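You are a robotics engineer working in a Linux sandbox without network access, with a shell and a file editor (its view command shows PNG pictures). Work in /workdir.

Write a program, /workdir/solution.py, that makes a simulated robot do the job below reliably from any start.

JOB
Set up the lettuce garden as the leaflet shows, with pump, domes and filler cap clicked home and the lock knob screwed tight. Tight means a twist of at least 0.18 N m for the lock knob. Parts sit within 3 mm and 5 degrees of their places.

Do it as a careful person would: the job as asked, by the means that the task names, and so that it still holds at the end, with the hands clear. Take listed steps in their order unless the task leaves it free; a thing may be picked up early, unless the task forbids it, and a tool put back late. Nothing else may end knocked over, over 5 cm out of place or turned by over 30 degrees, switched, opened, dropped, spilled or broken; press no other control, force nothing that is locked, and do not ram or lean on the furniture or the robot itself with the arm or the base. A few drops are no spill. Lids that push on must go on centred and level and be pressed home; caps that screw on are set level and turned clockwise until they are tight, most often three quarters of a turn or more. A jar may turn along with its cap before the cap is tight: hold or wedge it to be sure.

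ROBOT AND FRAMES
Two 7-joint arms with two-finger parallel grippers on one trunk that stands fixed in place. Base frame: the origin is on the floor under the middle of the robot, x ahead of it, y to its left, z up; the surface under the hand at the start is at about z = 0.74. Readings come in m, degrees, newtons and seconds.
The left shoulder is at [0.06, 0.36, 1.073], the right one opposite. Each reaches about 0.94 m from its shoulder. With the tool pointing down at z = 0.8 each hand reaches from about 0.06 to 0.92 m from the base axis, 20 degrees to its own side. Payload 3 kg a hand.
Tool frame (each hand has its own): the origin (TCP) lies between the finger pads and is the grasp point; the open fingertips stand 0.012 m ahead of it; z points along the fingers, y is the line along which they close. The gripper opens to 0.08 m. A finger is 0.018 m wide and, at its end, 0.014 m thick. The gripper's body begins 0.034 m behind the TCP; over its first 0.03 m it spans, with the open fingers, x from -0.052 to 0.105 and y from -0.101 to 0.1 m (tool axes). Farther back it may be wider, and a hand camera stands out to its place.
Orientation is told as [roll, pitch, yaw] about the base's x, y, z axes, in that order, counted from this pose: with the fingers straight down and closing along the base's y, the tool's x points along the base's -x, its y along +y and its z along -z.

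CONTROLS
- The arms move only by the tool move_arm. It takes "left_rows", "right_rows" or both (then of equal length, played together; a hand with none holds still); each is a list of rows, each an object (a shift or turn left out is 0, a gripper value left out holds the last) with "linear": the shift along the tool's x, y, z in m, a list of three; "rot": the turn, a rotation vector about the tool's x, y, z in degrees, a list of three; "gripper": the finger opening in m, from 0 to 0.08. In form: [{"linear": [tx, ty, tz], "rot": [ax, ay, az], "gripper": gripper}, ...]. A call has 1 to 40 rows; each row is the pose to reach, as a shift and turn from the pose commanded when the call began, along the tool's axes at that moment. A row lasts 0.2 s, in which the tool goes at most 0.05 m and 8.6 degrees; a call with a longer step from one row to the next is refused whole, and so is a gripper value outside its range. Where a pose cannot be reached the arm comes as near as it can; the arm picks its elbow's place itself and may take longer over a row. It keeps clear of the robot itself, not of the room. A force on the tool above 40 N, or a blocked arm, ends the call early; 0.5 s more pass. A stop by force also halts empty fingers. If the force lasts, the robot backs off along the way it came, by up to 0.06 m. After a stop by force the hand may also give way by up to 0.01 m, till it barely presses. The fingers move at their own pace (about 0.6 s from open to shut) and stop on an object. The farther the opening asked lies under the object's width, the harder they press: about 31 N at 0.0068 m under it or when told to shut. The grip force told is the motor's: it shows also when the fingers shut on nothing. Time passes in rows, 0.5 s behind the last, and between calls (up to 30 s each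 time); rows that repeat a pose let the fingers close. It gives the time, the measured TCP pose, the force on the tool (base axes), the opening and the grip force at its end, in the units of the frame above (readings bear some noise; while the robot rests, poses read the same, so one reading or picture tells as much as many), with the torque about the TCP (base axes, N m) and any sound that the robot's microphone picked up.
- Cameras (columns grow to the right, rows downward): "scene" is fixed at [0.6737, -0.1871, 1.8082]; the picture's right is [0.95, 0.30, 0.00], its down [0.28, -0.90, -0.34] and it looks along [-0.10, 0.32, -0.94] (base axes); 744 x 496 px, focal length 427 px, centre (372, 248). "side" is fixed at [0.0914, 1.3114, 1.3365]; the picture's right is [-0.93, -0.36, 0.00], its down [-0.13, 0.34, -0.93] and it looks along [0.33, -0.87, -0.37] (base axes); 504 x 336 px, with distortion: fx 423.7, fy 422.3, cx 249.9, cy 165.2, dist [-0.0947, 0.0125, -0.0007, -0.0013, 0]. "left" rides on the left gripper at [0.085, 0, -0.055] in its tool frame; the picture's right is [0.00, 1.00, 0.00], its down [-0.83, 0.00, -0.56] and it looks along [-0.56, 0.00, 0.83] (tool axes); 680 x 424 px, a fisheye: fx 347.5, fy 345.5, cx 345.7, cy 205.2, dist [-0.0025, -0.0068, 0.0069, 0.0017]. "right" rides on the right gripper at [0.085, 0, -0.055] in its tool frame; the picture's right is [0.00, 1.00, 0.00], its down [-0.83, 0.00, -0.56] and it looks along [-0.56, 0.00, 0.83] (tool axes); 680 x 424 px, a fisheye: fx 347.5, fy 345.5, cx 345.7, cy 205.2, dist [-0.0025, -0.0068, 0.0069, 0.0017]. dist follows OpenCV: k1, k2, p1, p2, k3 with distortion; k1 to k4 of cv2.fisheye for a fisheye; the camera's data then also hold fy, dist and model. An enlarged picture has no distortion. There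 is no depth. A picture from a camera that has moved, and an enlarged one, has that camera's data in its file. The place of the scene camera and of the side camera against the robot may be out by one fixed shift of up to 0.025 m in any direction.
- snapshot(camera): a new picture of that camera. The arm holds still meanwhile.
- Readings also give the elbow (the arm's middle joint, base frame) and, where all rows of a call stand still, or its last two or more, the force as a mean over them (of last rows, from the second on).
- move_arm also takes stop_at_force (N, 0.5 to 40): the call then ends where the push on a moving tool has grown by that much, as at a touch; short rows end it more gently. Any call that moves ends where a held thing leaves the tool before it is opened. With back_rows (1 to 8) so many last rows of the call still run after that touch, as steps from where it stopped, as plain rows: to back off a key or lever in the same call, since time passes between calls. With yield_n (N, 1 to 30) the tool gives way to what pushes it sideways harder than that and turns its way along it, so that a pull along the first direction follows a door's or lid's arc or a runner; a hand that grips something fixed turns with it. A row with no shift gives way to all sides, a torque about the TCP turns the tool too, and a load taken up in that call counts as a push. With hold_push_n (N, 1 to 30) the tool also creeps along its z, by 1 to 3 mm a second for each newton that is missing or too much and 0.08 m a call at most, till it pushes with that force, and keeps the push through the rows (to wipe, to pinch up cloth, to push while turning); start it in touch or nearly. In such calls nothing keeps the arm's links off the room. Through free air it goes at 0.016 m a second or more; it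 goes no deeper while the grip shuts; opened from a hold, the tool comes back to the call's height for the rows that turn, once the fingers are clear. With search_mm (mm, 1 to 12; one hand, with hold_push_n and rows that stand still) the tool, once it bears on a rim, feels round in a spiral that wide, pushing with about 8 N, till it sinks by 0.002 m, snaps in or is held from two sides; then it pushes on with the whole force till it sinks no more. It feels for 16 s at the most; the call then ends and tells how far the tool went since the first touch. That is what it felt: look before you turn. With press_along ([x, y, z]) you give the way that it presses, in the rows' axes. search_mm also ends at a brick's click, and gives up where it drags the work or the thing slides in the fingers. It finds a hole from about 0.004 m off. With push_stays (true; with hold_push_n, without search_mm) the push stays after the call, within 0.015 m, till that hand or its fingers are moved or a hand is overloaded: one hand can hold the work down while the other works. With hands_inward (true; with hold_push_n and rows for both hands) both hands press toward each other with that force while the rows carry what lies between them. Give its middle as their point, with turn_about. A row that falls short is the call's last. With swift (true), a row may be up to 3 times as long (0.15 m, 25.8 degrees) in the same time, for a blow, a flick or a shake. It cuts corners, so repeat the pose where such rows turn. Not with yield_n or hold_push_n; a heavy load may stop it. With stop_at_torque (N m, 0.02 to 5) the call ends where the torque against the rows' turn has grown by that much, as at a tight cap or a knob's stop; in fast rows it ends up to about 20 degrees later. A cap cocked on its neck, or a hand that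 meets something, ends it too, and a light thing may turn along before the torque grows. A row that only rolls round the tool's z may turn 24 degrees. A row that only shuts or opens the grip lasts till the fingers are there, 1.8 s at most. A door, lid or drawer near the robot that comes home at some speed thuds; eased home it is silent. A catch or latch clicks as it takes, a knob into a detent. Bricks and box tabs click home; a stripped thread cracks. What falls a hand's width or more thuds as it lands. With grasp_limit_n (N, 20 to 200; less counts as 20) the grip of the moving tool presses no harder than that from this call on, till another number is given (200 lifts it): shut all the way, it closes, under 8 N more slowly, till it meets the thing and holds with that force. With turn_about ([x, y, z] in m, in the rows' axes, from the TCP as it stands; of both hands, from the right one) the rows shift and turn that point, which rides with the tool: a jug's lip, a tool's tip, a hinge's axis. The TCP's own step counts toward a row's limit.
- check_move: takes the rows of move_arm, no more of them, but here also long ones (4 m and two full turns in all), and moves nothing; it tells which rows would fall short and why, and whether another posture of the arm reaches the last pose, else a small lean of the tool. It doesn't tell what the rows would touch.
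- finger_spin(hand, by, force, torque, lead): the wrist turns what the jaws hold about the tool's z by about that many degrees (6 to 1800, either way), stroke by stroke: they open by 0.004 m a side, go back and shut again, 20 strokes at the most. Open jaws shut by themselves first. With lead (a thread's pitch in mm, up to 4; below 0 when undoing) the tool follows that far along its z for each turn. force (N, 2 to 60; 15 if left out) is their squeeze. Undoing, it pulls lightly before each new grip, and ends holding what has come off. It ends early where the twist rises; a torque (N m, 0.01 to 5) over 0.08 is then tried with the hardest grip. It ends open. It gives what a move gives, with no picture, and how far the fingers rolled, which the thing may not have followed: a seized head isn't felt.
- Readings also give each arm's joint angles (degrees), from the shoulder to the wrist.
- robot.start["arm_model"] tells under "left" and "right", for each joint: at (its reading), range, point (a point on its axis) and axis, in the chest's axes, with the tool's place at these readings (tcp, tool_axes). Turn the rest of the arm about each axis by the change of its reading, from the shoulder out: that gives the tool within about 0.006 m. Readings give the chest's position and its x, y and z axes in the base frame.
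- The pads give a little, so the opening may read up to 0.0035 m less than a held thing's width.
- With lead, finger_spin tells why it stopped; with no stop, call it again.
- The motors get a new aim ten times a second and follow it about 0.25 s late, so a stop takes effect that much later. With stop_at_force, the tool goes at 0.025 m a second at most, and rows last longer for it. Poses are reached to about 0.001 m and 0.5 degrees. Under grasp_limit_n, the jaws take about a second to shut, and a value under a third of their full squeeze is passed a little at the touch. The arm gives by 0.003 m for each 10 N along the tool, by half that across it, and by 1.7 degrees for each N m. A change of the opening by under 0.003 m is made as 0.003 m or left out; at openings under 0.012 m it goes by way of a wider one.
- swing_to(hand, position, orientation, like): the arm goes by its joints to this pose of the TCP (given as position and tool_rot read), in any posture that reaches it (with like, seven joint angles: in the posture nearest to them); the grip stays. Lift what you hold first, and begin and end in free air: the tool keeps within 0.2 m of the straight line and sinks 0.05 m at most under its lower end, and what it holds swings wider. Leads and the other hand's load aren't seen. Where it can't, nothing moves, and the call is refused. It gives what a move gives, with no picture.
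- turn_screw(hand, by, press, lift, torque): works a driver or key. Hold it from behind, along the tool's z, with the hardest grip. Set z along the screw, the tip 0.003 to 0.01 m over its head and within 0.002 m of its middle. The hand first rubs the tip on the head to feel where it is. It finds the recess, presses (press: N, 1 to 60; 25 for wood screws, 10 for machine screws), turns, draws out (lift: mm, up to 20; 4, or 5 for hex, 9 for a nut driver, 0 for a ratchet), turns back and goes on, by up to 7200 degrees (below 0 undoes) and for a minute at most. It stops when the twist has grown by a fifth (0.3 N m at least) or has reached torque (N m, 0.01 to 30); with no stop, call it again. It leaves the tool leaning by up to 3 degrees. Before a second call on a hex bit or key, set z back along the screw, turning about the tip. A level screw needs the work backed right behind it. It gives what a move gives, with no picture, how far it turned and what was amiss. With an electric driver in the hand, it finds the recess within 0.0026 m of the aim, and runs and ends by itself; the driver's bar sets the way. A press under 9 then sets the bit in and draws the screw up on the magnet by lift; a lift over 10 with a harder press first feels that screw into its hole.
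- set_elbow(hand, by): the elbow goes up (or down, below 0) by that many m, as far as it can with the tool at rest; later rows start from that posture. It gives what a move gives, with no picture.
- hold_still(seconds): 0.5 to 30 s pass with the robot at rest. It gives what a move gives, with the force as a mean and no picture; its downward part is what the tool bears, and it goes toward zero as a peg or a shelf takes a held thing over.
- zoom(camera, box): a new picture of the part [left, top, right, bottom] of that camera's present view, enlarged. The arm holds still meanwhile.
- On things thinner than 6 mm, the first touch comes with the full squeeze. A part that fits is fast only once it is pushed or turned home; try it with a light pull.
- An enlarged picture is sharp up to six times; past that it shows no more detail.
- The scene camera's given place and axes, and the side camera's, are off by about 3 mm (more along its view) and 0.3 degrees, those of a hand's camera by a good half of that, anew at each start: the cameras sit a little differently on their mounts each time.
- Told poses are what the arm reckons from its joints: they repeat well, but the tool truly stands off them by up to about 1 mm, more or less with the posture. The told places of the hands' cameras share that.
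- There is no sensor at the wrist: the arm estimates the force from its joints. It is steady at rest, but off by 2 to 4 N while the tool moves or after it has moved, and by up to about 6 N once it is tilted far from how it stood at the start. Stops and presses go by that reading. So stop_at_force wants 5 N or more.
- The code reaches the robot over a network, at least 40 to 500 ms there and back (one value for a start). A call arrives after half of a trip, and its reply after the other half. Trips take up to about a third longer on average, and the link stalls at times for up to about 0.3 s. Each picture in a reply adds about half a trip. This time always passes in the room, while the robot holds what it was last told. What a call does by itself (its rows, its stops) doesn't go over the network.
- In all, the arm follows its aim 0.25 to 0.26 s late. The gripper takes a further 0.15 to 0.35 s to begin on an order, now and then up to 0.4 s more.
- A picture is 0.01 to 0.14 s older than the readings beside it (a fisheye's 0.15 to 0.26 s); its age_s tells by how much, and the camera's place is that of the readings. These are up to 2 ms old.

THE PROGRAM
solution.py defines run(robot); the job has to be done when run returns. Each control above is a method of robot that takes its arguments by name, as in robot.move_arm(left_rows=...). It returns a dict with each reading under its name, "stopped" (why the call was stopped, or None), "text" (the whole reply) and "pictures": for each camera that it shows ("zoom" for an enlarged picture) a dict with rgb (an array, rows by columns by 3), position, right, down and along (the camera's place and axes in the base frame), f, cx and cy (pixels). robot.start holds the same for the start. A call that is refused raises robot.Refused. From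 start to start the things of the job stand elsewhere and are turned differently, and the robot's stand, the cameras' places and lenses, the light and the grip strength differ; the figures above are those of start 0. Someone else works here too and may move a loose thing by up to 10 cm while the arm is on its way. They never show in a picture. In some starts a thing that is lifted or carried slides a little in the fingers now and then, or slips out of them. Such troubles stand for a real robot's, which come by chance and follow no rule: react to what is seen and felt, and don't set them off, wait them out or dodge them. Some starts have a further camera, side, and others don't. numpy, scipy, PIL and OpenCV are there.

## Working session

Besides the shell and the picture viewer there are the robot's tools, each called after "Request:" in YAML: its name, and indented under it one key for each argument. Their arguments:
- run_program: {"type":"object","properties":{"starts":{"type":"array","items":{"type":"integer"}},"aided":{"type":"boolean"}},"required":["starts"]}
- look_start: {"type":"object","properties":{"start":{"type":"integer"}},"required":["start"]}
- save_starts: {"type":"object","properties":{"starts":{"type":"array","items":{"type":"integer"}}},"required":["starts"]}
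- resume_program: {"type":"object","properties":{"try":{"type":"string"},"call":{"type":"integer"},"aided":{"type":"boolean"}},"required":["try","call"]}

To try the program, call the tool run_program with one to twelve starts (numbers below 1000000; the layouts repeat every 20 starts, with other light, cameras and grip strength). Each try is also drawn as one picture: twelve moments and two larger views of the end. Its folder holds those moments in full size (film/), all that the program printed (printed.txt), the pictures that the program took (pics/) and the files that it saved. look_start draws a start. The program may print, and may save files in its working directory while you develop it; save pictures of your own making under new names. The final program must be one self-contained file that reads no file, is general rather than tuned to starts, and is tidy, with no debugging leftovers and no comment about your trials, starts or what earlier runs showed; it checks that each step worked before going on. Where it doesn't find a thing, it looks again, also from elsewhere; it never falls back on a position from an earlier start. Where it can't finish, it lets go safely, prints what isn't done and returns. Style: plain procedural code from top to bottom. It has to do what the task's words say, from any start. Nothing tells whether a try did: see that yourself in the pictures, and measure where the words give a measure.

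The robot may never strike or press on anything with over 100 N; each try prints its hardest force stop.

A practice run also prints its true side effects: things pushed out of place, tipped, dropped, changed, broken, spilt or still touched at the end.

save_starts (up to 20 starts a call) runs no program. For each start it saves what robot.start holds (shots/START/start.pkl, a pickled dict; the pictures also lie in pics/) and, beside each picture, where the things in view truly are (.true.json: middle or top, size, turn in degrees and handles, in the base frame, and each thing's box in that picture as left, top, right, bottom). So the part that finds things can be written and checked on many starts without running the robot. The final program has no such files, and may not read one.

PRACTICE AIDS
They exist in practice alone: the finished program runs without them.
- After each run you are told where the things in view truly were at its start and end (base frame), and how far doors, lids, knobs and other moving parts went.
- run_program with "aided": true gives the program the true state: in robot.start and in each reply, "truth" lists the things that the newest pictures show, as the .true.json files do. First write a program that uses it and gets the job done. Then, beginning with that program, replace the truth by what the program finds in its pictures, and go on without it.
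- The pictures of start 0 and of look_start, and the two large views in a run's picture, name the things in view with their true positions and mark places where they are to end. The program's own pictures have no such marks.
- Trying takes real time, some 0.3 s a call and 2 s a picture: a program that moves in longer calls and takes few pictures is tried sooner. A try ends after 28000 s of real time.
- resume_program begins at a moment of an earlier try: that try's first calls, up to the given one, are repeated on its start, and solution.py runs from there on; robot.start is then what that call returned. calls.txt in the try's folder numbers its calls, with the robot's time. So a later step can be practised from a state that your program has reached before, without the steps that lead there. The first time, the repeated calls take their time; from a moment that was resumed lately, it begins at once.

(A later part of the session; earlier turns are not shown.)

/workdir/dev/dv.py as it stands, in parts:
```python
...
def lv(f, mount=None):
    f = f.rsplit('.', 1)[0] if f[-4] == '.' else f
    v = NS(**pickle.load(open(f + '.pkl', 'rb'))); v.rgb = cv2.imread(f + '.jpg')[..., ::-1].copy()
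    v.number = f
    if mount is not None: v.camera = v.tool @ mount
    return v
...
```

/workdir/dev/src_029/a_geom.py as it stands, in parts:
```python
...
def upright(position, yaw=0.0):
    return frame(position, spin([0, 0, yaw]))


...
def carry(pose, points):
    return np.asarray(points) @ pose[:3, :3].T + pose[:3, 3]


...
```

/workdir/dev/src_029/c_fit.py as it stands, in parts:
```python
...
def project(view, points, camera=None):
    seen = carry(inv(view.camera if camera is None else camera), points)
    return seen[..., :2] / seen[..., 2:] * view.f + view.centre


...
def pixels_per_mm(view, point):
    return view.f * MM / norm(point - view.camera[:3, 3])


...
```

```bash
cd /workdir && cat dev/m_run.py; echo ------; cat dev/hook.py; echo ------; cat dev/mk.sh dev/final.sh; echo -----; cat dev/ed.py; echo ----; grep -n "basket\|plug\|dome" runs/031_start111/log.txt | cut -c1-260 | head -70
```

```text
_run = run
def run(robot):
    _pk.dump({k: v for k, v in robot.start.items() if k != 'pictures'}, open('start.pkl', 'wb'))
    try:
        _run(_Robot(robot))
    except Exception:
        note(_tb.format_exc()); print(_tb.format_exc()[-400:])
    note('real', _tm.time() - _dev.t0, 'calls', _dev.calls)
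------

import pickle as _pk, time as _tm, traceback as _tb
np.set_printoptions(precision=2, suppress=True, linewidth=200)
_look, _command = look, command
_dev = NS(n=0, calls=0, tag='', save=True, truth=[], log=open('log.txt', 'w', buffering=1), t0=_tm.time())
def _fmt(x):
    if isinstance(x, (float, np.floating)): return '%.3g' % x
    if isinstance(x, NS): return ' '.join(f'{k}={_fmt(v)}' for k, v in vars(x).items() if not isinstance(v, (np.ndarray, NS, list)))
    if isinstance(x, np.ndarray) and abs(x).max() < 1.3 and x.size == 3 and x[2] > .7 and x[0] > .3: return str(x.round(4).tolist())
    return str(x).replace('\n', ' / ')
def note(*a):
    _dev.log.write(f'#{_dev.calls} v{_dev.n} c{_tm.process_time():.0f} ' + ' '.join(map(_fmt, a)) + '\n')
def _true(t):
    n = t['name'].split()[-1]; c = np.array(t['centre']); T = upright([c[0], c[1], t['foot_top_z'][0]], t['yaw'])
    return n, T @ {'base': offset(0, -14.1), 'deck': offset(0, 0, 6), 'hood': offset(0, 51.2)}.get(n, np.eye(4))
def err(kind, pose):
    c = [(p, t) for t in _dev.truth for n, p in [_true(t)] if n == kind]
    if not c: return 'err -'
    p, t = min(c, key=lambda x: norm((x[0] - pose)[:3, 3]))
    return 'err %s yaw %.0f tilt %s' % (((pose - p)[:3, 3] / MM).round(1), (heading(pose[:, 0]) - t['yaw'] + 45) % 90 - 45 if LOOKS[kind].period else 0, t['tilt']) if norm((pose - p)[:3, 3]) < .04 else 'err -'
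def look(hand, point, radius):
    v = _look(hand, point, radius); _dev.n += 1; v.name = f'v{_dev.n:03d}_{[f.name for f in _tb.extract_stack(limit=3) if not f.name.startswith("look")][-1]}'
    if _dev.save:
        cv2.imwrite(v.name + '.jpg', v.rgb[..., ::-1], [cv2.IMWRITE_JPEG_QUALITY, 95, cv2.IMWRITE_JPEG_SAMPLING_FACTOR, cv2.IMWRITE_JPEG_SAMPLING_FACTOR_444])
        _pk.dump({**{k: x for k, x in vars(v).items() if k != 'rgb'}, 'hand': hand, 'things': state.things, 'load': state.load, 'mounts': state.mount, 'truth': _dev.truth, 'calls': _dev.calls}, open(v.name + '.pkl', 'wb'))
    return v
class _Robot:
    def __init__(s, r): s.r, s.start, s.Refused = r, r.start, r.Refused
    def __getattr__(s, name):
        def call(**kw):
            _dev.calls += 1
            r = getattr(s.r, name)(**kw)
            if r.get('truth') and name == 'zoom': _dev.truth = r['truth']
            if name != 'zoom':
                h = kw.get('hand') or next((x for x in HANDS if x + '_rows' in kw), None)
                o = {k: (len(v) if k.endswith('rows') else v) for k, v in kw.items() if k != 'press_along'}
                rest = ' / '.join(l for l in r['text'].split('\n') if not l.startswith(('left_', 'right_', 'chest', 'time_s')) and 'joints allow' not in l)
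                if h: _dev.log.write(f"   .{_dev.calls} t={r['time_s']} {name} {o} p={r[h+'_position']} r={r[h+'_tool_rot']} F={r[h+'_wrist_force']} M={r[h+'_moment']} w={r[h+'_grip_width']} g={r[h+'_grip_force']} E={r[h+'_elbow']} J={[round(a) for a in r[h+'_joint angles']]} STOP={r['stopped']} | {rest}\n")
            return r
        return call
------
#!/bin/bash
cd /workdir; cat src/[a-z]_*.py dev/hook.py "$@" > solution.py; python -m py_compile solution.py && wc -l solution.py
#!/bin/bash
cd /workdir; cat src/[a-z]_*.py | grep -vE '^\s*note\(' > ${1:-solution.py}; python -m py_compile ${1:-solution.py} && wc -l ${1:-solution.py}; awk 'length>120{print FILENAME": "FNR": "length}' ${1:-solution.py}
-----
def sub(f, a, b):
    f = '/workdir/' + f; s = open(f).read(); assert s.count(a) == 1, (s.count(a), a); open(f, 'w').write(s.replace(a, b))
def between(f, a, z, b):
    f = '/workdir/' + f; s = open(f).read(); i = s.index(a); j = s.index(z, i + 1); open(f, 'w').write(s[:i] + b + s[j:])
----
23:#46 v12 c34 survey {} base:0.86 deck:0.93 hood:0.96 post:0.71 cap:0.90 gauge:0.80 knob:0.66 pump:0.86 basket:0.88 basket:0.87 basket:0.84 basket:0.83 plug:0.85 plug:0.71 plug:0.68 plug:0.61 dome:0.79 dome:0.68 dome:0.58 dome:0.56
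172:#232 v52 c48 way basket hand=left yaw=45 lean=0 turn=45 effort=42.8
175:#236 v53 c48 sight basket 0.89 [-0.09  1.    0.77] err [-0.2 -0.5  0.6] yaw 0 tilt 0
178:#240 v54 c48 again basket 0.85 0.853 [-0.11 -0.03  0.14] [-0.14 -0.01  0.09] err [-0.4 -0.5  0.8] yaw 0 tilt 0
181:#242 v54 c48 gripped basket 0.0368 [ 0.09 -0.17  0.23]
185:#247 v55 c48 hold kept basket 0.835 0.835 [ 0.32  0.07 -0.22] [ 0.26  0.11 -0.  ] err [-0.4 -0.8  0.6] yaw 0 tilt 0
190:#254 v57 c49 entry basket  [ 0.1  -0.15 33.97]
192:#255 v57 c49 slide basket  [0.2  0.15 1.07]
194:#256 v57 c49 press basket 6 [ 1.   -0.15 -0.23] 
197:#262 v59 c51 placed basket 0.841 [ 0.91 -0.13 -0.19] 0.0991 False err [-0.9 -0.2  1.1] yaw 0 tilt 0
198:#262 v59 c51 way basket hand=left yaw=45 lean=0 turn=45 effort=43.1
201:#266 v60 c51 sight basket 0.882 [0.17 1.08 0.95] err [ 0.3 -0.4  0.8] yaw 0 tilt 0
204:#270 v61 c52 again basket 0.846 0.847 [-0.05 -0.02  0.04] [ 0.02  0.03 -0.02] err [ 0.3 -0.4  0.9] yaw 0 tilt 0
207:#272 v61 c52 gripped basket 0.0368 [-0.67 -0.21 -0.67]
211:#277 v62 c52 hold kept basket 0.817 0.817 [ 0.35  0.06 -0.1 ] [ 0.25  0.21 -0.  ] err [-0.7 -0.   0.9] yaw 0 tilt 0
216:#284 v64 c53 entry basket  [-0.28  0.79 34.09]
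218:#285 v64 c53 slide basket  [0.9166, -0.8121, 0.9921]
220:#286 v64 c53 press basket 6 [ 0.72 -0.91  0.19] 
223:#292 v66 c54 placed basket 0.708 [ 1.15 -0.52  0.02] 0.172 False err [-0.7  0.9  0.7] yaw 0 tilt 0
224:#292 v66 c55 way basket hand=left yaw=0 lean=0 turn=90 effort=45.2
227:#296 v67 c55 sight basket 0.863 [0.4149, 0.971, 0.9016] err [-0.1 -0.6  0.8] yaw 0 tilt 0
230:#300 v68 c55 again basket 0.867 0.86 [-0.43  0.05  0.5 ] [ 0.42  0.   -0.21] err [-0.5 -0.6  1.3] yaw 0 tilt 0
233:#302 v68 c55 gripped basket 0.0372 [ 0.4   0.05 -0.28]
238:#308 v69 c55 hold kept basket 0.848 0.848 [-0.25  0.03  0.48] [-0.57 -0.16 -0.  ] err [-0.7 -0.2  1.1] yaw 0 tilt 1
243:#315 v71 c56 entry basket  [ 0.51 -0.33 34.06]
245:#316 v71 c56 slide basket  [0.11 0.07 0.76]
247:#317 v71 c56 press basket 6 [ 0.21 -0.33 -0.24] 
250:#323 v73 c57 placed basket 0.802 [ 0.53 -0.14 -0.42] 0.0994 False err [-0.7  0.2  1.1] yaw 0 tilt 0
251:#323 v73 c57 way basket hand=left yaw=315 lean=0 turn=-225 effort=49.5
254:#327 v74 c58 sight basket 0.872 [0.87 1.77 0.9 ] err [-0.1 -0.3  0.8] yaw 0 tilt 0
257:#331 v75 c58 again basket 0.888 0.878 [-0.19  0.23  0.36] [ 0.24 -0.21 -0.15] err [-0.3 -0.1  1.1] yaw 0 tilt 0
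260:#333 v75 c58 gripped basket 0.0364 [ 0.29  0.12 -0.11]
265:#339 v76 c58 hold kept basket 0.877 0.878 [-0.65  0.03 -0.72] [-0.02 -0.3   0.  ] err [-0.7  0.1  1.4] yaw 0 tilt 1
270:#346 v78 c59 entry basket  [-0.29 -0.3  34.25]
272:#347 v78 c59 slide basket  [-0.19 -0.2   1.05]
274:#348 v78 c59 press basket 6 [ 0.21 -0.6   0.05] 
277:#354 v80 c60 placed basket 0.839 [ 0.25 -0.49  0.03] 0.0189 False err [-0.8  0.5  0.7] yaw 0 tilt 0
278:#354 v80 c61 way plug hand=left yaw=315 lean=0 turn=-255 effort=68.1
281:#358 v81 c61 sight plug 0.665 [0.27 2.62 1.11] err [-0.8  0.1  1.1] yaw 0 tilt 0
284:#362 v82 c62 again plug 0.613 0.549 [ 0.06  0.   -0.27] [-0.32  0.54  0.3 ] err [-0.7  0.1  0.8] yaw 0 tilt 0
287:#364 v82 c62 gripped plug 0.0208 [ 0.19  0.67 -0.42]
291:#369 v83 c62 hold kept plug 0.751 0.787 [ 0.1   0.05 -0.72] [-0.43 -1.64 -0.  ] err [-0.3 -0.5  1.2] yaw 0 tilt 0
292:#371 v84 c62 host basket 0.925 [0.6376, -0.4204, 0.7611] 0.00513 err [-0.6 -0.7  0.8] yaw 0 tilt 0
296:#374 v84 c62 entry plug  [ 0.01  0.14 44.47]
298:#375 v84 c62 slide plug  [-0.09 -0.06  6.47]
301:#381 v86 c63 placed plug 0.524 [ 0.99 -0.45 -0.67] 0.506 False err [-0.6  0.3  0.8] yaw 0 tilt 0
302:#381 v86 c63 way plug hand=left yaw=315 lean=0 turn=-255 effort=68.2
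305:#385 v87 c64 sight plug 0.661 [-0.91  0.88  1.  ] err [-1.4  0.1  1. ] yaw 0 tilt 0
308:#389 v88 c64 again plug 0.629 0.405 [ 0.04 -0.04 -0.06] [0.   0.49 0.23] err [-1.4  0.1  0.9] yaw 0 tilt 0
311:#391 v88 c64 gripped plug 0.0208 [ 0.16 -0.02  0.57]
315:#396 v89 c64 hold kept plug 0.799 0.789 [ 0.73  0.06 -0.49] [-0.2  -1.67 -0.  ] err [-0.5  0.2  1. ] yaw 0 tilt 0
316:#398 v90 c64 host basket 0.905 [ 0.28 -0.23  0.42] 0.00985 err [0.3 0.1 0.4] yaw 0 tilt 0
320:#401 v90 c64 entry plug  [-0.28 -0.45 44.92]
322:#402 v90 c64 slide plug  [ 0.12 -0.25  6.12]
325:#408 v92 c65 placed plug 0.458 [ 1.4  -0.83 -0.83] 0.295 False err [-0.7  0.1  0.4] yaw 0 tilt 0
326:#408 v92 c65 way plug hand=left yaw=0 lean=0 turn=90 effort=71.9
329:#412 v93 c65 sight plug 0.651 [-1.16  1.19  1.17] err [-0.8 -0.6  1.2] yaw 0 tilt 0
332:#416 v94 c66 again plug 0.617 0.635 [ 0.01  0.03 -0.05] [-0.03  0.06 -0.01] err [-0.8 -0.6  1.1] yaw 0 tilt 0
335:#418 v94 c66 gripped plug 0.0212 [ 0.09 -0.22  0.2 ]
340:#424 v95 c66 hold kept plug 0.722 0.751 [ 0.61 -0.01  0.02] [ 0.04 -1.42  0.  ] err [-0.3 -0.1  0.7] yaw 0 tilt 0
341:#426 v96 c66 host basket 0.883 [-0.81  0.31  0.75] 0.0023 err [-0.3  0.1  0.8] yaw 0 tilt 0
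345:#429 v96 c66 entry plug  [ 0.49 -0.08 45.24]
347:#430 v96 c66 slide plug  [-0.01 -0.28  5.94]
350:#436 v98 c67 placed plug 0.393 [ 1.19 -0.35 -1.5 ] 0.0815 False err [-0.3  0.1  0.8] yaw 0 tilt 0
351:#436 v98 c67 way plug hand=left yaw=345 lean=0 turn=-270 effort=72.2
354:#440 v99 c67 sight plug 0.642 [-1.36  0.8   1.03] err [-0.8  0.1  1. ] yaw 0 tilt 0
357:#444 v100 c67 again plug 0.587 0.586 [ 0.01 -0.   -0.06] [ 0.03  0.   -0.06] err [-0.8  0.1  1. ] yaw 0 tilt 0
360:#446 v100 c67 gripped plug 0.0208 [ 0.05 -0.05  0.35]
365:#452 v101 c67 hold kept plug 0.758 0.758 [ 0.36  0.11 -0.22] [ 0.67 -1.32  0.  ] err [-0.9 -1.4  1.2] yaw 0 tilt 1
366:#454 v102 c68 host basket 0.884 [ 0.31 -0.34  0.66] 0.00313 err [-0.3 -0.2  0.7] yaw 0 tilt 0
```

```bash
cd /workdir && sed -n 200,640p solution.py
```

```text
                yield (points + outward * piece.fillet)[grazed], ways[grazed]


def lathe_outline(piece, eye, step):
    eye = eye - piece.at
    spans = np.diff(np.vstack([piece.profile[0] * [0, 1], piece.profile, piece.profile[-1] * [0, 1]]), axis=0)
    for index, (radius, z) in enumerate(piece.profile):
        angles = np.linspace(0, 2 * np.pi, max(12, int(6.28 * radius / step)), endpoint=False)
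        cos, sin = np.cos(angles), np.sin(angles)
        below, above = ((eye[0] * cos + eye[1] * sin - radius) * rise > (eye[2] - z) * run
                        for run, rise in spans[index:index + 2])
        shown = ((below != above) & (not piece.cut)) | (index in piece.rings)
        yield (piece.at + np.c_[radius * cos, radius * sin, z + 0 * cos])[shown], np.c_[-sin, cos, 0 * cos][shown]
    for start, end in zip(piece.profile[:-1], piece.profile[1:]):
        if piece.cut or end[1] - start[1] < 0.1:
            continue
        points, ways = stretch(start, end, step)
        cos = (points[:, 0] - (points[:, 1] - eye[2]) * ways[:, 0] / ways[:, 1]) / max(norm(eye[:2]), 1e-6)
        points, ways, cos = points[abs(cos) < 1], ways[abs(cos) < 1], cos[abs(cos) < 1]
        for sign in (1, -1):
            angles = np.arctan2(eye[1], eye[0]) + sign * np.arccos(cos)
            outward = np.c_[np.cos(angles), np.sin(angles)]
            yield piece.at + np.c_[points[:, :1] * outward, points[:, 1]], np.c_[ways[:, :1] * outward, ways[:, 1]]


def outline(shape, eye, step):
    """Points on the edges and silhouettes of a shape as seen from eye, with their directions."""
    runs = []
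    for piece in shape:
        if piece.form == "line":
            runs.append(stretch(piece.start, piece.end, step))
        elif piece.drawn:
            runs += (box_outline if piece.form == "box" else lathe_outline)(piece, eye, step)
    return np.vstack([points for points, _ in runs]), np.vstack([ways for _, ways in runs])


def fingers(width):
    half = width / MM / 2
    return [piece for side in (-1, 1) for piece in (block(9.5, 7, -7, 12, 0, side * (half + 7)),
                                                    block(11, 9, -34, -7, 0, side * (half + 17)))]


HAND_BODY = [block(24, 102, -150, -34), box([0, -20, -100], [106, 20, -36]), box([-52, -18, -100], [0, 18, -38]),
             block(46, 46, -280, -100)]
EYES = [np.array([x, y, 1]) * 1000.0 for x in (-1, 1) for y in (-1, 1)]
HULLS = {kind: np.unique(np.vstack([outline(shape, eye, 6)[0] for eye in EYES]).round(), axis=0) * MM
         for kind, shape in SHAPES.items()}

# ---------------------------------------------------------------- seeing

CACHE_BYTES = 45e6
WIDE = (3, 2, 1.2, 0.7, 0.5)
FINE = (1.5, 1, 0.7, 0.5)
SIGHT_STEPS = np.r_[1:8:1.0, 8:50:3.0, 50:150:5.0, 150:280:12.0]


def project(view, points, camera=None):
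    seen = carry(inv(view.camera if camera is None else camera), points)
    return seen[..., :2] / seen[..., 2:] * view.f + view.centre


def in_picture(view, pixels, margin=6):
    (height, width), columns, rows = view.rgb.shape[:2], pixels[..., 0], pixels[..., 1]
    return (columns > margin) & (columns < width - 1 - margin) & (rows > margin) & (rows < height - 1 - margin)


def pixels_per_mm(view, point):
    return view.f * MM / norm(point - view.camera[:3, 3])


def shrunk(view, scale):
    """The picture at a smaller scale, in tones that make edges in shadow as strong as lit ones."""
    small = cv2.resize(view.rgb.astype(np.float32), None, fx=scale, fy=scale, interpolation=cv2.INTER_AREA)
    return 100 * np.log(small + 25)


def sample(image, pixels):
    return cv2.remap(image, pixels.astype(np.float32), None, cv2.INTER_LINEAR, borderMode=cv2.BORDER_REPLICATE)


def unhidden(view, points, hiding):
    """Which of the points no (shape, pose, margin) in hiding covers in this view."""
    clear = np.ones(len(points), bool)
    toward = unit(view.camera[:3, 3] - points)
    for shape, pose, margin in hiding:
        starts, ways = (points - pose[:3, 3])[clear] @ pose[:3, :3] / MM, toward[clear] @ pose[:3, :3]
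        steps = np.maximum(-(starts * ways).sum(1) - 100, 0) + SIGHT_STEPS[:, None]
        sight = starts.T[:, None] + ways.T[:, None] * steps
        clear[clear] = depth_in(shape, np.moveaxis(sight, 0, -1)).max(0) < margin
    return clear


def visible_outline(view, shape, pose, step, others=()):
    """The outline that neither the fingers nor other (shape, pose) pairs hide, in the shape's axes and in metres."""
    points, ways = outline(shape, carry(inv(pose), view.camera[:3, 3]) / MM, step)
    placed = carry(pose, points * MM)
    shown = abs((unit(view.camera[:3, 3] - placed) * (ways @ pose[:3, :3].T)).sum(1)) < 0.97
    shown[shown] = unhidden(view, placed[shown], [(shape, pose, 0.12), (fingers(view.opening), view.tool, -0.6),
                                                  *[(other, place, -0.6) for other, place in others]])
    return points[shown] * MM, ways[shown]


def edge_maps(view, scale):
    """For eight directions, how clearly an edge runs that way at each pixel, from 0 to 255."""
    tones = cv2.GaussianBlur(shrunk(view, scale), (0, 0), 0.7)
    across, down = (cv2.Sobel(tones, -1, 1 - k, k) / 8 for k in (0, 1))
    angles = np.arange(8, dtype=np.float32) * np.pi / 8
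    slopes = np.array([np.sqrt(np.square(down * np.cos(a) - across * np.sin(a)) @ np.ones(3, np.float32))
                       for a in angles])
    slopes = np.maximum(slopes - np.roll(slopes, 4, axis=0), 0)
    return np.array([cv2.GaussianBlur(255 * s / (s + 4), (0, 0), 0.8) for s in slopes], np.uint8)


def soft_tones(view, _):
    return cv2.GaussianBlur(shrunk(view, 1), (0, 0), 0.9)


def cached(view, maker, key):
    """maker(view, key), kept while it is among the last few that were asked for."""
    entry = state.cache.pop((view.number, key), None)
    state.cache[view.number, key] = entry = maker(view, key) if entry is None else entry
    while sum(each.nbytes for each in state.cache.values()) > CACHE_BYTES:
        del state.cache[next(iter(state.cache))]
    return entry


def support(view, points, ways, pose, shifts, spacing):
    """How well edges bear out an outline at each of many shifts of its pose, from 0 to 1."""
    if len(points) < 8:
        return np.zeros(len(shifts))
    scale = min(1, 2 * MM / spacing / pixels_per_mm(view, pose[:3, 3]))
    maps = cached(view, edge_maps, 2 ** (np.round(2 * np.log2(scale)) / 2))
    placed = carry(pose, points)
    tangents = project(view, placed + ways @ pose[:3, :3].T * 1e-4) - project(view, placed)
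    directions = np.round(np.arctan2(tangents[:, 1], tangents[:, 0]) / (np.pi / 8)).astype(int) % 8
    seen, moves = carry(inv(view.camera), placed), shifts @ view.camera[:3, :3]
    x, y, z = (np.add.outer(moves[:, k], seen[:, k], dtype=np.float32) for k in range(3))
    columns, rows = (((along / z * view.f + centre + 0.5) * (maps.shape[2] / view.rgb.shape[1])).astype(np.int32)
                     for along, centre in zip((x, y), view.centre.tolist()))
    inside = (columns > 0) & (columns < maps.shape[2] - 1) & (rows > 0) & (rows < maps.shape[1] - 1)
    found = maps.take((directions * maps.shape[1] + rows) * maps.shape[2] + columns, mode="clip") * inside
    return found.sum(1) / 255 / np.maximum(inside.sum(1), 0.7 * len(points))


def nearest_edges(view, points, ways, reach):
    """Looks across an outline for edges, reach pixels each way: their places, normals and strengths."""
    tones = cached(view, soft_tones, "tones")
    pixels = project(view, points)
    tangents = unit(project(view, points + ways * 1e-4) - pixels)
    normals = tangents[:, ::-1] * [-1, 1]
    steps = np.arange(-reach - 2, reach + 3)
    profiles = np.mean([sample(tones, (pixels + tangents * k)[:, None] + normals[:, None] * steps[:, None])
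                        for k in (-4, -2, 0, 2, 4)], axis=0)
    slopes = norm(profiles[:, 2:] - profiles[:, :-2], axis=2) / 2
    before, slope, after, steps = slopes[:, :-2], slopes[:, 1:-1], slopes[:, 2:], steps[2:-2]
    merit = (slope >= before) * (slope > after) * slope / (slope + 5) * np.exp(-(steps / reach) ** 2)
    peak = (np.arange(len(points)), merit.argmax(1))
    bend = np.minimum(before[peak] - 2 * slope[peak] + after[peak], -1e-6)
    shifts = steps[peak[1]] + np.clip((before[peak] - after[peak]) / bend / 2, -0.5, 0.5)
    edges = pixels + normals * shifts[:, None]
    ends = sample(tones, edges[:, None] + tangents[:, None] * np.array([[-1.5], [1.5]]))
    strength = np.maximum(slope[peak] - norm(ends[:, 0] - ends[:, 1], axis=1) / 2, 0) * (merit[peak] > 0)
    return edges, normals, strength ** 2 / (strength ** 2 + 2)


def best(fits):
    return max(fits, key=lambda each: each.merit)


def fit(views, shape, pose, leeway, others=(), reaches=WIDE, about=None, mount_leeway=(1e-4,) * 6):
    """Fits a shape's pose, and if asked the camera's mount, to the edges in the views.

    leeway tells how far the pose may be off, in mm along and degrees round the axes of about. The share of the
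    visible outline that lies on an edge is given as quality for the worst view and as merit for all of them.
    """
    def changed(by):
        return about @ nudged(np.eye(4), by[:6]) @ inv(about) @ pose

    about = frame(pose[:3, 3]) if about is None else about
    mounts = [inv(view.tool) @ view.camera for view in views]
    prior = np.diag(np.r_[leeway, mount_leeway] ** -2.0)
    probes = np.vstack([np.zeros(12), np.eye(12) / 100])
    change, shares = np.zeros(12), [0.0]
    for reach in np.maximum(reaches, 2 * getattr(shape[0], "ripple", 0)):
        placed, misses, slopes, weights, bands = changed(change), [], [], [], []
        for view, mount in zip(views, mounts):
            view.camera = view.tool @ nudged(mount, change[6:])
            scale = pixels_per_mm(view, placed[:3, 3])
            points, ways = visible_outline(view, shape, placed, max(0.8, 5 / scale), others)
            inside = in_picture(view, project(view, carry(placed, points)))
            if inside.sum() < 8:
                continue
            points, ways, band = points[inside], ways[inside], max(3, round(reach * scale))
            edges, normals, strengths = nearest_edges(view, carry(placed, points), ways @ placed[:3, :3].T, band)
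            tried = np.array([((project(view, carry(changed(x), points), view.tool @ nudged(mount, x[6:]))
                                - edges) * normals).sum(1) for x in change + probes])
            misses.append(tried[0])
            slopes.append((tried[1:] - tried[0]).T * 100)
            weights.append(strengths)
            bands.append(np.full(len(points), max(0.8, band / 3.5, scale / 4.5)))
        if not misses:
            break
        ends = np.cumsum([len(each) for each in misses])[:-1]
        misses, slopes, weights, bands = map(np.concatenate, (misses, slopes, weights, bands))
        step = np.zeros(12)
        for _ in range(8):
            trust = weights / (1 + ((misses + slopes @ step) / bands) ** 2) ** 2
            step = -np.linalg.solve(slopes.T @ (slopes * trust[:, None]) + prior,
                                    slopes.T @ (trust * misses) + prior @ change)
        change += step
        shares = [each.mean() for each in np.split(weights * (abs(misses + slopes @ step) < 1.5 * bands), ends)]
    return NS(pose=changed(change), mount=nudged(mounts[0], change[6:]), quality=min(shares), merit=np.mean(shares))


# ---------------------------------------------------------------- arms

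CAMERA = frame([0.085, 0, -0.055], spin([0, -34.2, 0]) @ spin([0, 0, 90]))
WRIST_MIDDLE = {"left": -45.0, "right": 45.0}
WRIST_PLAY = 148.0
ARM_SPAN = 0.703
ARM_LINKS = np.array([0.3266, 0.3928])
WRIST_OFFSET = 0.088
WRIST = np.array([0, 0, -0.207])


def command(name, **arguments):
    try:
        state.reading = getattr(state.robot, name)(**arguments)
    except state.robot.Refused as refusal:
        raise Trouble(f"the robot refused a call: {refusal}") from None
    state.heard += " ".join(text for text in state.reading["text"].splitlines() if text.startswith("heard"))
    return state.reading


def tool(hand):
    return frame(state.reading[hand + "_position"], euler(*state.reading[hand + "_tool_rot"]) @ TOOL_DOWN)


def opening(hand):
    return state.reading[hand + "_grip_width"]


def borne(hand):
    """The downward force on the tool."""
    return -state.reading[hand + "_wrist_force"][2]


def pointing_down(position, yaw, pitch=0.0):
    return frame(position, euler(0, pitch, yaw) @ TOOL_DOWN)


def shoulder(hand):
    start = state.robot.start
    return np.array(start["chest position"]) + start["arm_model"][hand]["point"][0]


def bearing(hand, position):
    return heading(position - shoulder(hand))


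def wrist_angles(hand, pose):
    """Roll, pitch and yaw of a tool pose, with the yaw unwound into the wrist's range."""
    angles = Rotation.from_matrix(pose[:3, :3] @ TOOL_DOWN).as_euler("xyz", degrees=True)
    middle = bearing(hand, pose[:3, 3]) + WRIST_MIDDLE[hand]
    angles[2] = middle + wrapped(angles[2] - middle)
    return angles


def overreach(hand, pose):
    """How far the wrist would lie beyond the arm's comfortable span."""
    wrist = carry(pose, WRIST) - shoulder(hand)
    axial = wrist @ pose[:3, 2]
    return np.hypot(axial, norm(wrist - axial * pose[:3, 2]) - WRIST_OFFSET) - ARM_SPAN


def reachable(hand, pose):
    twist = wrist_angles(hand, pose)[2] - bearing(hand, pose[:3, 3]) - WRIST_MIDDLE[hand]
    return overreach(hand, pose) <= 0 and abs(twist) <= WRIST_PLAY


def within_reach(hand, pose):
    """The pose, drawn toward the shoulder as far as is needed to reach it."""
    inward = unit((shoulder(hand) - pose[:3, 3]) * [1, 1, 0])
    while overreach(hand, pose) > 0:
        pose = frame(pose[:3, 3] + inward * 0.004, pose[:3, :3])
    return pose


def row(start, pose):
    step = inv(start) @ pose
    return {"linear": step[:3, 3].tolist(), "rot": Rotation.from_matrix(step[:3, :3]).as_rotvec(degrees=True).tolist()}


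def course(hand, start, goal, pace):
    """Poses on the straight way between two poses, eased at both ends, with the wrist turning the way it can go."""
    here, there = wrist_angles(hand, start), wrist_angles(hand, goal)
    shift, turn = goal[:3, 3] - start[:3, 3], there - here
    count = int(np.ceil(max(norm(shift) / pace, norm(turn) / 7.5, 1)))
    weights = np.r_[0.4, np.ones(count), 0.4] if count > 1 else np.ones(1)
    return [frame(start[:3, 3] + shift * share, euler(*(here + turn * share)) @ TOOL_DOWN)
            for share in np.cumsum(weights) / weights.sum()]


def move(hand, goal, pace=0.04, gripper=None, **options):
    """A straight move, pace metres to a row. Tells why it was stopped, or None."""
    for _ in range(4):
        start = tool(hand)
        poses = course(hand, start, goal, pace)
        poses, rest = (poses, []) if len(poses) <= 24 else (poses[:22], poses[22:])
        rows = [row(start, pose) for pose in poses]
        if gripper is not None:
            rows[0]["gripper"] = gripper
        stopped = command("move_arm", **{hand + "_rows": rows}, **options)["stopped"]
        if stopped or not rest:
            return stopped


def arm_angles(hand, pose):
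    """With the elbow straight up: the arm's bearing and the slopes of its two links, in radians."""
    wrist = carry(pose, WRIST) - shoulder(hand)
    out, up = norm(wrist[:2]) - WRIST_OFFSET, wrist[2]
    span = min(np.hypot(out, up), ARM_SPAN)
    bends = np.arccos((ARM_LINKS ** 2 + span ** 2 - ARM_LINKS[::-1] ** 2) / (2 * ARM_LINKS * span))
    return np.r_[np.arctan2(wrist[1], wrist[0]), np.arctan2(up, out) + bends * [1, -1]]


def arc(hand, start, goal):
    """Poses on the way that a swing takes."""
    ends = [np.r_[arm_angles(hand, pose), wrist_angles(hand, pose)] for pose in (start, goal)]
    for ahead, *slopes, roll, pitch, yaw in np.linspace(*ends, 20):
        out, up = ARM_LINKS @ np.cos(slopes) + WRIST_OFFSET, ARM_LINKS @ np.sin(slopes)
        wrist = shoulder(hand) + [out * np.cos(ahead), out * np.sin(ahead), up]
        yield frame(wrist, euler(roll, pitch, yaw) @ TOOL_DOWN) @ frame(-WRIST)


def swing(hand, goal):
    """Goes by the joints, so that the elbow stays upright and clear of what stands beside the robot."""
    ahead, upper, fore = np.degrees(arm_angles(hand, goal))
    roll, pitch, yaw = wrist_angles(hand, goal)
    side = np.sign(WRIST_MIDDLE[hand])
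    like = np.array([side * ahead, 75.4 - upper, 0, 26.7 + upper - fore, 0, 77.9 + fore, side * (ahead - yaw)])
    try:
        return command("swing_to", hand=hand, position=goal[:3, 3].tolist(), like=like.tolist(),
                       orientation=np.array([roll, pitch, wrapped(yaw)]).tolist())["stopped"]
    except Trouble:
        return move(hand, goal)


def set_fingers(hand, width, **options):
    return command("move_arm", **{hand + "_rows": [{"gripper": width}]}, **options)


def look(hand, points, margin):
    """An enlarged picture from the hand's camera that shows the points and a margin round them."""
    command("hold_still", seconds=0.5)
    lens = state.robot.start["pictures"][hand]
    height, width = lens["rgb"].shape[:2]
    seen = carry(inv(tool(hand) @ CAMERA), np.atleast_2d(points))
    off_axis = np.arctan2(norm(seen[:, :2], axis=1), seen[:, 2])[:, None]
    pixels = [lens["cx"], lens["cy"]] + unit(seen[:, :2]) * off_axis * lens["f"]
    spread = np.arctan(margin / norm(seen, axis=1))[:, None] * lens["f"]
    low, high = (pixels - spread).min(0), (pixels + spread).max(0)
    half = np.clip((high - low).max() / 2, 45, height / 2)
    centre = np.clip((low + high) / 2, half, [width - half, height - half])
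    box = [int(edge) for edge in np.r_[centre - half, centre + half]]
    picture = state.robot.zoom(camera=hand, box=box)["pictures"]["zoom"]
    axes = Rotation.from_matrix(np.array([picture["right"], picture["down"], picture["along"]]).T).as_matrix()
    pose = frame(tool(hand)[:3, 3], axes @ CAMERA[:3, :3].T)
    state.pictures += 1
    return NS(number=state.pictures, tool=pose, camera=pose @ state.mount.get(hand, CAMERA), opening=opening(hand),
              aim=np.atleast_2d(points).mean(0), radius=margin, rgb=picture["rgb"], f=picture["f"],
              centre=np.array([picture["cx"], picture["cy"]]))


def viewpoint(hand, point, distance, yaw, pitch=0.0):
    """The tool pose from which the camera sees a point clear of the fingers."""
    turn = euler(0, pitch, yaw) @ TOOL_DOWN
    sight = turn @ np.array([-0.4, 0, 0.917])
    return within_reach(hand, frame(point - sight * distance - turn @ CAMERA[:3, 3], turn))


# ---------------------------------------------------------------- finding

def ring(radius, z):
    return [(radius * np.cos(a), radius * np.sin(a), z) for a in np.arange(8) * np.pi / 4]


def looks(colours, radius, top, period=0, middle=(0, 0), foot=0, witnesses=0, crisp=0.45):
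    """How a standing part looks, in mm and degrees.

    colours tells where which colours show. period is the turn after which the outline repeats (0 if it is round)
    and foot how much of it a holder may hide. witnesses is how many views have to agree on a part that has no
    colour of its own, and crisp the least quality of a true fit from close by.
    """
    return NS(colours=colours, radius=radius, top=top, period=period, middle=np.array([*middle, 0]) * MM, foot=foot,
              witnesses=witnesses, crisp=crisp)


LOOKS = {
    "base": looks({"pale": ring(40, 85)}, 120, 85, period=180, crisp=0.38),
    "deck": looks({"green": ring(20, 0)}, 115, 20, period=180),
    "hood": looks({"green": ring(6, 27)}, 110, 27, period=180, middle=(0, -74.2)),
    "post": looks({"any": [(0, 0, 100)]}, 20, 231, period=90, foot=32, witnesses=2),
    "cap": looks({"orange": ring(4, 24) + ring(11, 10)}, 15, 24),
    "gauge": looks({"blue": ring(3, 82)}, 10, 84, foot=28),
    "knob": looks({"green": ring(9, 26)}, 15, 26, crisp=0.42),
    "pump": looks({"dark": ring(9, 36)}, 22, 48, period=180),
    "basket": looks({"dark": ring(15, 52)}, 19, 55, foot=12),
    "plug": looks({"brown": ring(9, 55), "leafy": ring(3, 70)}, 12, 70, foot=12, crisp=0.38),
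    "dome": looks({"clear": ring(9, 28)}, 18, 36, crisp=0.38),
}
COUNTS = {"basket": 4, "plug": 4, "dome": 4}
FLOORS = {"base": TABLE, "deck": TRAY + 6 * MM}
LARGE = ("base", "deck", "hood")
TELLTALES = {
    "base": [block(14.1, 14.1, 80, 85, *SOCKET), *rectangle(11.3, 11.3, 85, *SOCKET)],
    "deck": [block(30, 50, -6, 0, drawn=False), bore(6.12, -6, 0, *GAUGE_HOLE), bore(10.8, -6, 0, *CAP_HOLE)],
    "hood": [block(16.2, 16.2, 14, 19), *rectangle(6.1, 6.1, 19)],
}


def ramp(values, none, full):
    return np.clip((values - none) / (full - none), 0, 1).astype(np.float32)


def colour_map(view, colour):
    """How well each pixel matches a colour, from 0 to 1, whatever the light."""
    tones = np.log(cv2.GaussianBlur(view.rgb.astype(np.float32), (0, 0), 1.5) + 10)
    red, green, blue = np.moveaxis(tones, 2, 0)

    def around(channel):
        small = cv2.resize(channel, None, fx=0.125, fy=0.125, interpolation=cv2.INTER_AREA)
        span = 2 * int(min(4.5 * pixels_per_mm(view, view.camera[:3, 3] * [1, 1, 0] + UP * TRAY), 20)) + 1
        return cv2.resize(median_filter(small, span), channel.shape[::-1])

    return {
        "green": lambda: ramp(green - np.maximum(red, blue), 0.08, 0.2),
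        "leafy": lambda: ramp(green - blue, 0.15, 0.35) * ramp(green - red, -0.12, -0.02),
        "orange": lambda: ramp(red - green, 0.2, 0.35) * ramp(red - blue, 0.6, 0.85),
        "blue": lambda: ramp(blue - red, 0.2, 0.4) * ramp(green - red, 0.05, 0.2),
        "brown": lambda: ramp(red - blue, 0.05, 0.25) * ramp(np.percentile(red, 75) - red, 0.1, 0.4),
```

```bash
cd /workdir && cat dev/lib0.py | head -40; cat dev/dv.py | head -60; ls runs/031_start111 | grep pkl | tr '\n' ' ' | cut -c1-4000; grep -n "dome" runs/031_start111/log.txt | cut -c1-200 | head -50; nproc; df -h /workdir | tail -1
```

```text
import numpy as np, pickle, cv2
from scipy.spatial.transform import Rotation as Rot
R0=np.diag([-1.,1.,-1.])
def rot(roll=0,pitch=0,yaw=0): return Rot.from_euler('xyz',[roll,pitch,yaw],degrees=True).as_matrix()@R0
class S: verbose=False
def init(robot):
    S.robot=robot; S.last=robot.start; S.n=0
    S.p={h:np.array(robot.start[h+'_position']) for h in('left','right')}
    S.R={h:rot(*robot.start[h+'_tool_rot']) for h in('left','right')}
def pose(h): return np.array(S.last[h+'_position']), rot(*S.last[h+'_tool_rot'])
def sync(h): S.p[h],S.R[h]=pose(h)
def brief(h,r):
    return f"t={r['time_s']} p={r[h+'_position']} rot={r[h+'_tool_rot']} F={r[h+'_wrist_force']} M={r[h+'_moment']} w={r[h+'_grip_width']} g={r[h+'_grip_force']} stop={r['stopped']} | "+" / ".join(l for l in r['text'].split('\n') if not l.startswith(('left_','right_','chest','time_s')))
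def go(h,p=None,R=None,grip=None,step=0.04,n=None,hold=0,**kw):
    p0,Ra=S.p[h],S.R[h]
    p=p0 if p is None else np.array(p,float); R=Ra if R is None else R
    d=Ra.T@(p-p0); w=Rot.from_matrix(Ra.T@R).as_rotvec(degrees=True)
    if n is None: n=int(max(1,np.ceil(np.linalg.norm(d)/step),np.ceil(np.linalg.norm(w)/8)))
    rows=[dict(linear=(d*k/n).tolist(),rot=(w*k/n).tolist()) for k in list(range(1,n+1))+[n]*hold]
    if grip is not None:
        for r in rows: r['gripper']=grip
    r=S.robot.move_arm(**{h+'_rows':rows},**kw); S.last=r
    S.p[h],S.R[h]=p,R
    if r['stopped'] or kw: sync(h)
    if S.verbose: print('go',h,np.round(p,4),kw,'->',brief(h,r), list(r.get('pictures',{})))
    return r
def save(name,pic):
    pickle.dump(dict(pic=pic,last={k:v for k,v in S.last.items() if k!='pictures'}),open(name+'.pkl','wb'))
    cv2.imwrite(name+'.png',pic['rgb'][...,::-1])
def snap(cam,name):
    r=S.robot.snapshot(camera=cam); save(name,r['pictures'][cam]); return r['pictures'][cam]
def zoom(cam,box,name):
    r=S.robot.zoom(camera=cam,box=[int(b) for b in box]); save(name,r['pictures']['zoom']); return r['pictures']['zoom']
def fish(h,P):
    p,R=pose(h)
    q=R.T@(np.array(P)-p)-np.array([0.085,0,-0.055])
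    c=np.array([q[1],q@[-0.827,0,-0.562],q@[-0.562,0,0.827]])
    r=np.hypot(c[0],c[1]); th=np.arctan2(r,c[2])
    return np.array([345.7+347.5*th*c[0]/r,205.2+345.5*th*c[1]/r])
def zoomat(h,P,k,name):
"""dev helpers: loads the src modules"""
import glob, pickle, sys, os, time
for _f in sorted(glob.glob('/workdir/src/[a-z]_*.py')): exec(compile(open(_f).read(), _f, 'exec'))
np.set_printoptions(precision=2, suppress=True, linewidth=190)
def lv(f, mount=None):
    f = f.rsplit('.', 1)[0] if f[-4] == '.' else f
    v = NS(**pickle.load(open(f + '.pkl', 'rb'))); v.rgb = cv2.imread(f + '.jpg')[..., ::-1].copy()
    v.number = f
    if mount is not None: v.camera = v.tool @ mount
    return v
def oldv(f, mount):
    d = pickle.load(open(f, 'rb')); pic = d['pic']; L = d['last']
    hand = min(('left', 'right'), key=lambda h: norm(np.array(L[h + '_position']) - pic['position']))
    Rc = Rotation.from_matrix(np.array([pic['right'], pic['down'], pic['along']]).T).as_matrix()
    t = frame(L[hand + '_position'], Rc @ CAMERA[:3, :3].T)
    return NS(hand=hand, tool=t, camera=t @ mount[hand], opening=L[hand + '_grip_width'], rgb=pic['rgb'], f=pic['f'], centre=np.array([pic['cx'], pic['cy']]), name=f)
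def proj(v, P):
    q = carry(inv(v.camera), P); return q[..., :2] / q[..., 2:] * v.f + v.centre
def rectify(v, O, ex, ey, xr, yr, k=8, grid=5, gamma=0.7):
    xs = np.arange(xr[0], xr[1], 1 / k); ys = np.arange(yr[1], yr[0], -1 / k)
    P = np.array(O) + (xs[None, :, None] * np.array(ex) + ys[:, None, None] * np.array(ey)) * MM
    uv = proj(v, P).astype(np.float32)
    im = cv2.remap(((v.rgb[..., ::-1] / 255.) ** gamma * 255).astype(np.uint8), uv[..., 0], uv[..., 1], cv2.INTER_CUBIC)
    ov = im.copy()
    for x in range(int(np.ceil(xr[0] / grid)) * grid, xr[1], grid):
        u = int((x - xr[0]) * k); cv2.line(ov, (u, 0), (u, 9999), (0, 255, 255) if x else (0, 0, 255), 1)
        if x % (2 * grid) == 0: cv2.putText(im, str(x), (u + 1, 12), 0, .4, (0, 0, 255), 1, cv2.LINE_AA)
    for y in range(int(np.ceil(yr[0] / grid)) * grid, yr[1], grid):
        u = int((yr[1] - y) * k); cv2.line(ov, (0, u), (9999, u), (0, 255, 255) if y else (0, 0, 255), 1)
        if y % (2 * grid) == 0: cv2.putText(im, str(y), (0, u - 1), 0, .4, (0, 0, 255), 1, cv2.LINE_AA)
    return cv2.addWeighted(im, .75, ov, .25, 0)
def sheet(ims, cols, f='/tmp/m.png', sc=1):
    ims = [cv2.resize(i, None, fx=sc, fy=sc, interpolation=cv2.INTER_AREA) for i in ims]
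    h = max(i.shape[0] for i in ims); w = max(i.shape[1] for i in ims)
    M = np.zeros(((len(ims) + cols - 1) // cols * h, cols * w, 3), np.uint8)
    for k, i in enumerate(ims): M[k // cols * h:k // cols * h + i.shape[0], k % cols * w:k % cols * w + i.shape[1]] = i
    cv2.imwrite(f, M)
def label(im, s):
    cv2.putText(im, s, (4, 22), 0, .7, (0, 0, 255), 2, cv2.LINE_AA); return im
def draw(v, items, im=None, col=(0, 0, 255), step=None):
    im = ((v.rgb[..., ::-1] / 255.) ** .75 * 255).astype(np.uint8).copy() if im is None else im
    for shape, T, others in items:
        P, D = visible_outline(v, shape, T, step or max(.5, 6 / pixels_per_mm(v, T[:3, 3])), others)
        for p in project(v, carry(T, P)):
            if abs(p).max() < 5000: cv2.circle(im, (int(p[0] * 16), int(p[1] * 16)), 14, col, -1, cv2.LINE_AA, 4)
    return im
def truth_pose(t):
    n = t['name'].split()[-1]; c = np.array(t['centre']); T = upright([c[0], c[1], t['foot_top_z'][0]], t['yaw'])
    return n, T @ {'base': offset(0, -14.1), 'deck': offset(0, 0, 6), 'hood': offset(0, 51.2)}.get(n, np.eye(4))
def truth_all(tr):
    out = [truth_pose(t) for t in tr]
    H = [p for n, p in out if n == 'hood'][0]
    out += [('cap', H @ offset(143, -129)), ('knob', H @ offset(143, -67.5)), ('dome', H @ offset(54, -187)), ('dome', H @ offset(120, -187))]
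    ds = [p for n, p in out if n == 'dome']
    if min(apart(p, H @ offset(-12, -187)) for p in ds) > 0.01: out.append(('dome', H @ offset(-12, -187)))
    res = []
    for n, p in out:
        if not any(n == m and apart(p, q) < 0.01 for m, q in res): res.append((n, p))
    return res
def shapefit(groups, make, q, iters=(2.5,1.5,1.0,.6,.5,.5), qs=3., verbose=True):
start.pkl v001_glance.pkl v002_glance.pkl v003_glance.pkl v004_glance.pkl v005_glance.pkl v006_glance.pkl v007_glance.pkl v008_glance.pkl v009_glance.pkl v010_glance.pkl v011_glance.pkl v012_glance.pkl v013_glance.pkl v014_glance.pkl v015_glance.pkl v016_glance.pkl v017_glance.pkl v018_glance.pkl v019_glance.pkl v020_glance.pkl v021_pick.pkl v022_pick.pkl v023_measure_hold.pkl v024_measure_host.pkl v025_measure_host.pkl v026_glance.pkl v027_glance.pkl v028_glance.pkl v029_pick.pkl v030_pick.pkl v031_measure_hold.pkl v032_measure_host.pkl v033_measure_hold.pkl v034_inspect.pkl v035_inspect.pkl v036_glance.pkl v037_glance.pkl v038_glance.pkl v039_glance.pkl v040_glance.pkl v041_pick.pkl v042_pick.pkl v043_measure_hold.pkl v044_measure_host.pkl v045_measure_host.pkl v046_pick.pkl v047_pick.pkl v048_measure_hold.pkl v049_measure_host.pkl v050_measure_host.pkl v051_inspect.pkl v052_inspect.pkl v053_pick.pkl v054_pick.pkl v055_measure_hold.pkl v056_measure_host.pkl v057_measure_host.pkl v058_inspect.pkl v059_inspect.pkl v060_pick.pkl v061_pick.pkl v062_measure_hold.pkl v063_measure_host.pkl v064_measure_host.pkl v065_inspect.pkl v066_inspect.pkl v067_pick.pkl v068_pick.pkl v069_measure_hold.pkl v070_measure_host.pkl v071_measure_host.pkl v072_inspect.pkl v073_inspect.pkl v074_pick.pkl v075_pick.pkl v076_measure_hold.pkl v077_measure_host.pkl v078_measure_host.pkl v079_inspect.pkl v080_inspect.pkl v081_pick.pkl v082_pick.pkl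 v083_measure_hold.pkl v084_measure_host.pkl v085_inspect.pkl v086_inspect.pkl v087_pick.pkl v088_pick.pkl v089_measure_hold.pkl v090_measure_host.pkl v091_inspect.pkl v092_inspect.pkl v093_pick.pkl v094_pick.pkl v095_measure_hold.pkl v096_measure_host.pkl v097_inspect.pkl v098_inspect.pkl v099_pick.pkl v100_pick.pkl v101_measure_hold.pkl v102_measure_host.pkl v103_inspect.pkl v104_inspect.pkl v105_pick.pkl v106_pick.pkl v107_measure_hold.pkl v108_measure_host.pkl v109_pick.pkl v110_pick.pkl v111_measure_hold.pkl v112_measure_host.pkl v113_pick.pkl v114_pick.pkl v115_measure_hold.pkl v116_measure_host.pkl v117_pick.pkl v118_pick.pkl v119_measure_hold.pkl v120_measure_host.pkl v121_pick.pkl v122_pick.pkl v123_measure_hold.pkl v124_measure_host.pkl v125_measure_host.pkl v126_inspect.pkl v127_inspect.pkl v128_pick.pkl v129_pick.pkl v130_measure_hold.pkl v131_measure_host.pkl v132_inspect.pkl v133_inspect.pkl v134_pick.pkl v135_pick.pkl v136_measure_hold.pkl v137_measure_host.pkl v138_measure_host.pkl 
23:#46 v12 c34 survey {} base:0.86 deck:0.93 hood:0.96 post:0.71 cap:0.90 gauge:0.80 knob:0.66 pump:0.86 basket:0.88 basket:0.87 basket:0.84 basket:0.83 plug:0.85 plug:0.71 plug:0.68 plug:0.61 dome:0.
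376:#464 v104 c69 way dome hand=left yaw=0 lean=0 turn=90 effort=34.3
379:#468 v105 c70 sight dome 0.679 [-0.53  2.28 -0.93] err [-1.4  0.4  3. ] yaw 0 tilt 0
382:#472 v106 c70 again dome 0.712 0.703 [ 0.64  0.04 -1.61] [ 0.11 -0.07 -0.06] err [-0.7  0.5  1.4] yaw 0 tilt 0
385:#474 v106 c70 gripped dome 0.0344 [ 0.17 -0.86 -0.17]
390:#480 v107 c70 hold kept dome 0.847 0.848 [-0.23  0.06 -0.21] [-0.03 -0.17  0.  ] err [-0.6 -0.7  0.8] yaw 0 tilt 1
395:#485 v108 c70 entry dome STOPPED [0.04 0.1  2.03]
397:#486 v108 c70 press dome 20 [ 0.54 -0.1   0.53] heard: snap
400:#488 v108 c71 way dome hand=right yaw=60 lean=0 turn=30 effort=38.2
406:#495 v109 c71 sight dome 0.615 [1.72 1.16 0.09] err -
409:#499 v110 c71 again dome 0.528 0.546 [-0.06 -0.1   0.28] [-0.05 -0.09  0.11] err -
412:#501 v110 c71 gripped dome 0.0352 [ 0.54  0.52 -0.11]
417:#507 v111 c72 hold kept dome 0.755 0.743 [-0.15  0.18 -0.41] [0.25 0.52 0.  ] err -
422:#512 v112 c72 entry dome  [0.45 0.01 1.52]
424:#513 v112 c72 press dome 20 [ 1.65  1.11 -2.28] heard: snap
427:#515 v112 c72 way dome hand=right yaw=60 lean=0 turn=30 effort=36.3
430:#519 v113 c72 sight dome 0.63 [2.16 1.13 0.44] err -
433:#523 v114 c73 again dome 0.603 0.582 [-0.03 -0.02 -0.01] [-0.06 -0.   -0.03] err -
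436:#525 v114 c73 gripped dome 0.0352 [-0.24 -0.17  0.15]
441:#531 v115 c73 hold kept dome 0.792 0.787 [0.03 0.17 0.05] [ 0.03  0.76 -0.  ] err -
446:#536 v116 c73 entry dome  [ 0.14 -0.65  1.63]
448:#537 v116 c73 press dome 20 [0.94 0.15 0.03] heard: snap
451:#539 v116 c73 way dome hand=right yaw=0 lean=0 turn=90 effort=35.4
454:#543 v117 c73 sight dome 0.622 [1.97 0.91 0.54] err [ 0.1 -0.4  0.6] yaw 0 tilt 0
457:#547 v118 c74 again dome 0.654 0.618 [-0.07 -0.04  0.2 ] [ 0.33 -0.06 -0.09] err [ 0.  -0.4  0.8] yaw 0 tilt 0
460:#549 v118 c74 gripped dome 0.0356 [-0.13 -0.22  0.41]
465:#555 v119 c74 hold kept dome 0.705 0.609 [-0.09  0.16  0.01] [-0.08  0.11 -0.  ] err [ 0.  -0.8  1.3] yaw 0 tilt 0
470:#560 v120 c74 entry dome  [ 0.29 -0.05  1.29]
472:#561 v120 c74 press dome 20 [ 0.39  0.45 -0.51] heard: snap
2
/dev/vda        252G   11G   72G  13% /
```

```bash
cd /workdir && cat > /tmp/bx.py <<'EOF'
exec(open('dev/dv.py').read())
for n in ('v078_measure_host','v077_measure_host','v124_measure_host'):
    v=lv('runs/031_start111/'+n)
    print(n, v.rgb.shape, round(v.f), 'px/mm', pixels_per_mm(v,v.aim).round(1))
    for t in v.truth:
        c=np.array(t['centre']); s=np.array(t['size'])/2
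        P=carry(upright(c,t['yaw']),[[x*s[0],y*s[1],z*s[2]] for x in(-1,1) for y in(-1,1) for z in(-1,1)])
        q=project(v,P)
        print('  ',t['name'],t['centre'],t['yaw'],t['tilt'],t['box'],np.r_[q.min(0),q.max(0)].round())
EOF
python /tmp/bx.py
```

```text
v078_measure_host (680, 680, 3) 1504 px/mm 9.4Traceback (most recent call last):
  File "/tmp/bx.py", line 9, in <module>
    print('  ',t['name'],t['centre'],t['yaw'],t['tilt'],t['box'],np.r_[q.min(0),q.max(0)].round())
                                                        ~^^^^^^^
KeyError: 'box'
```

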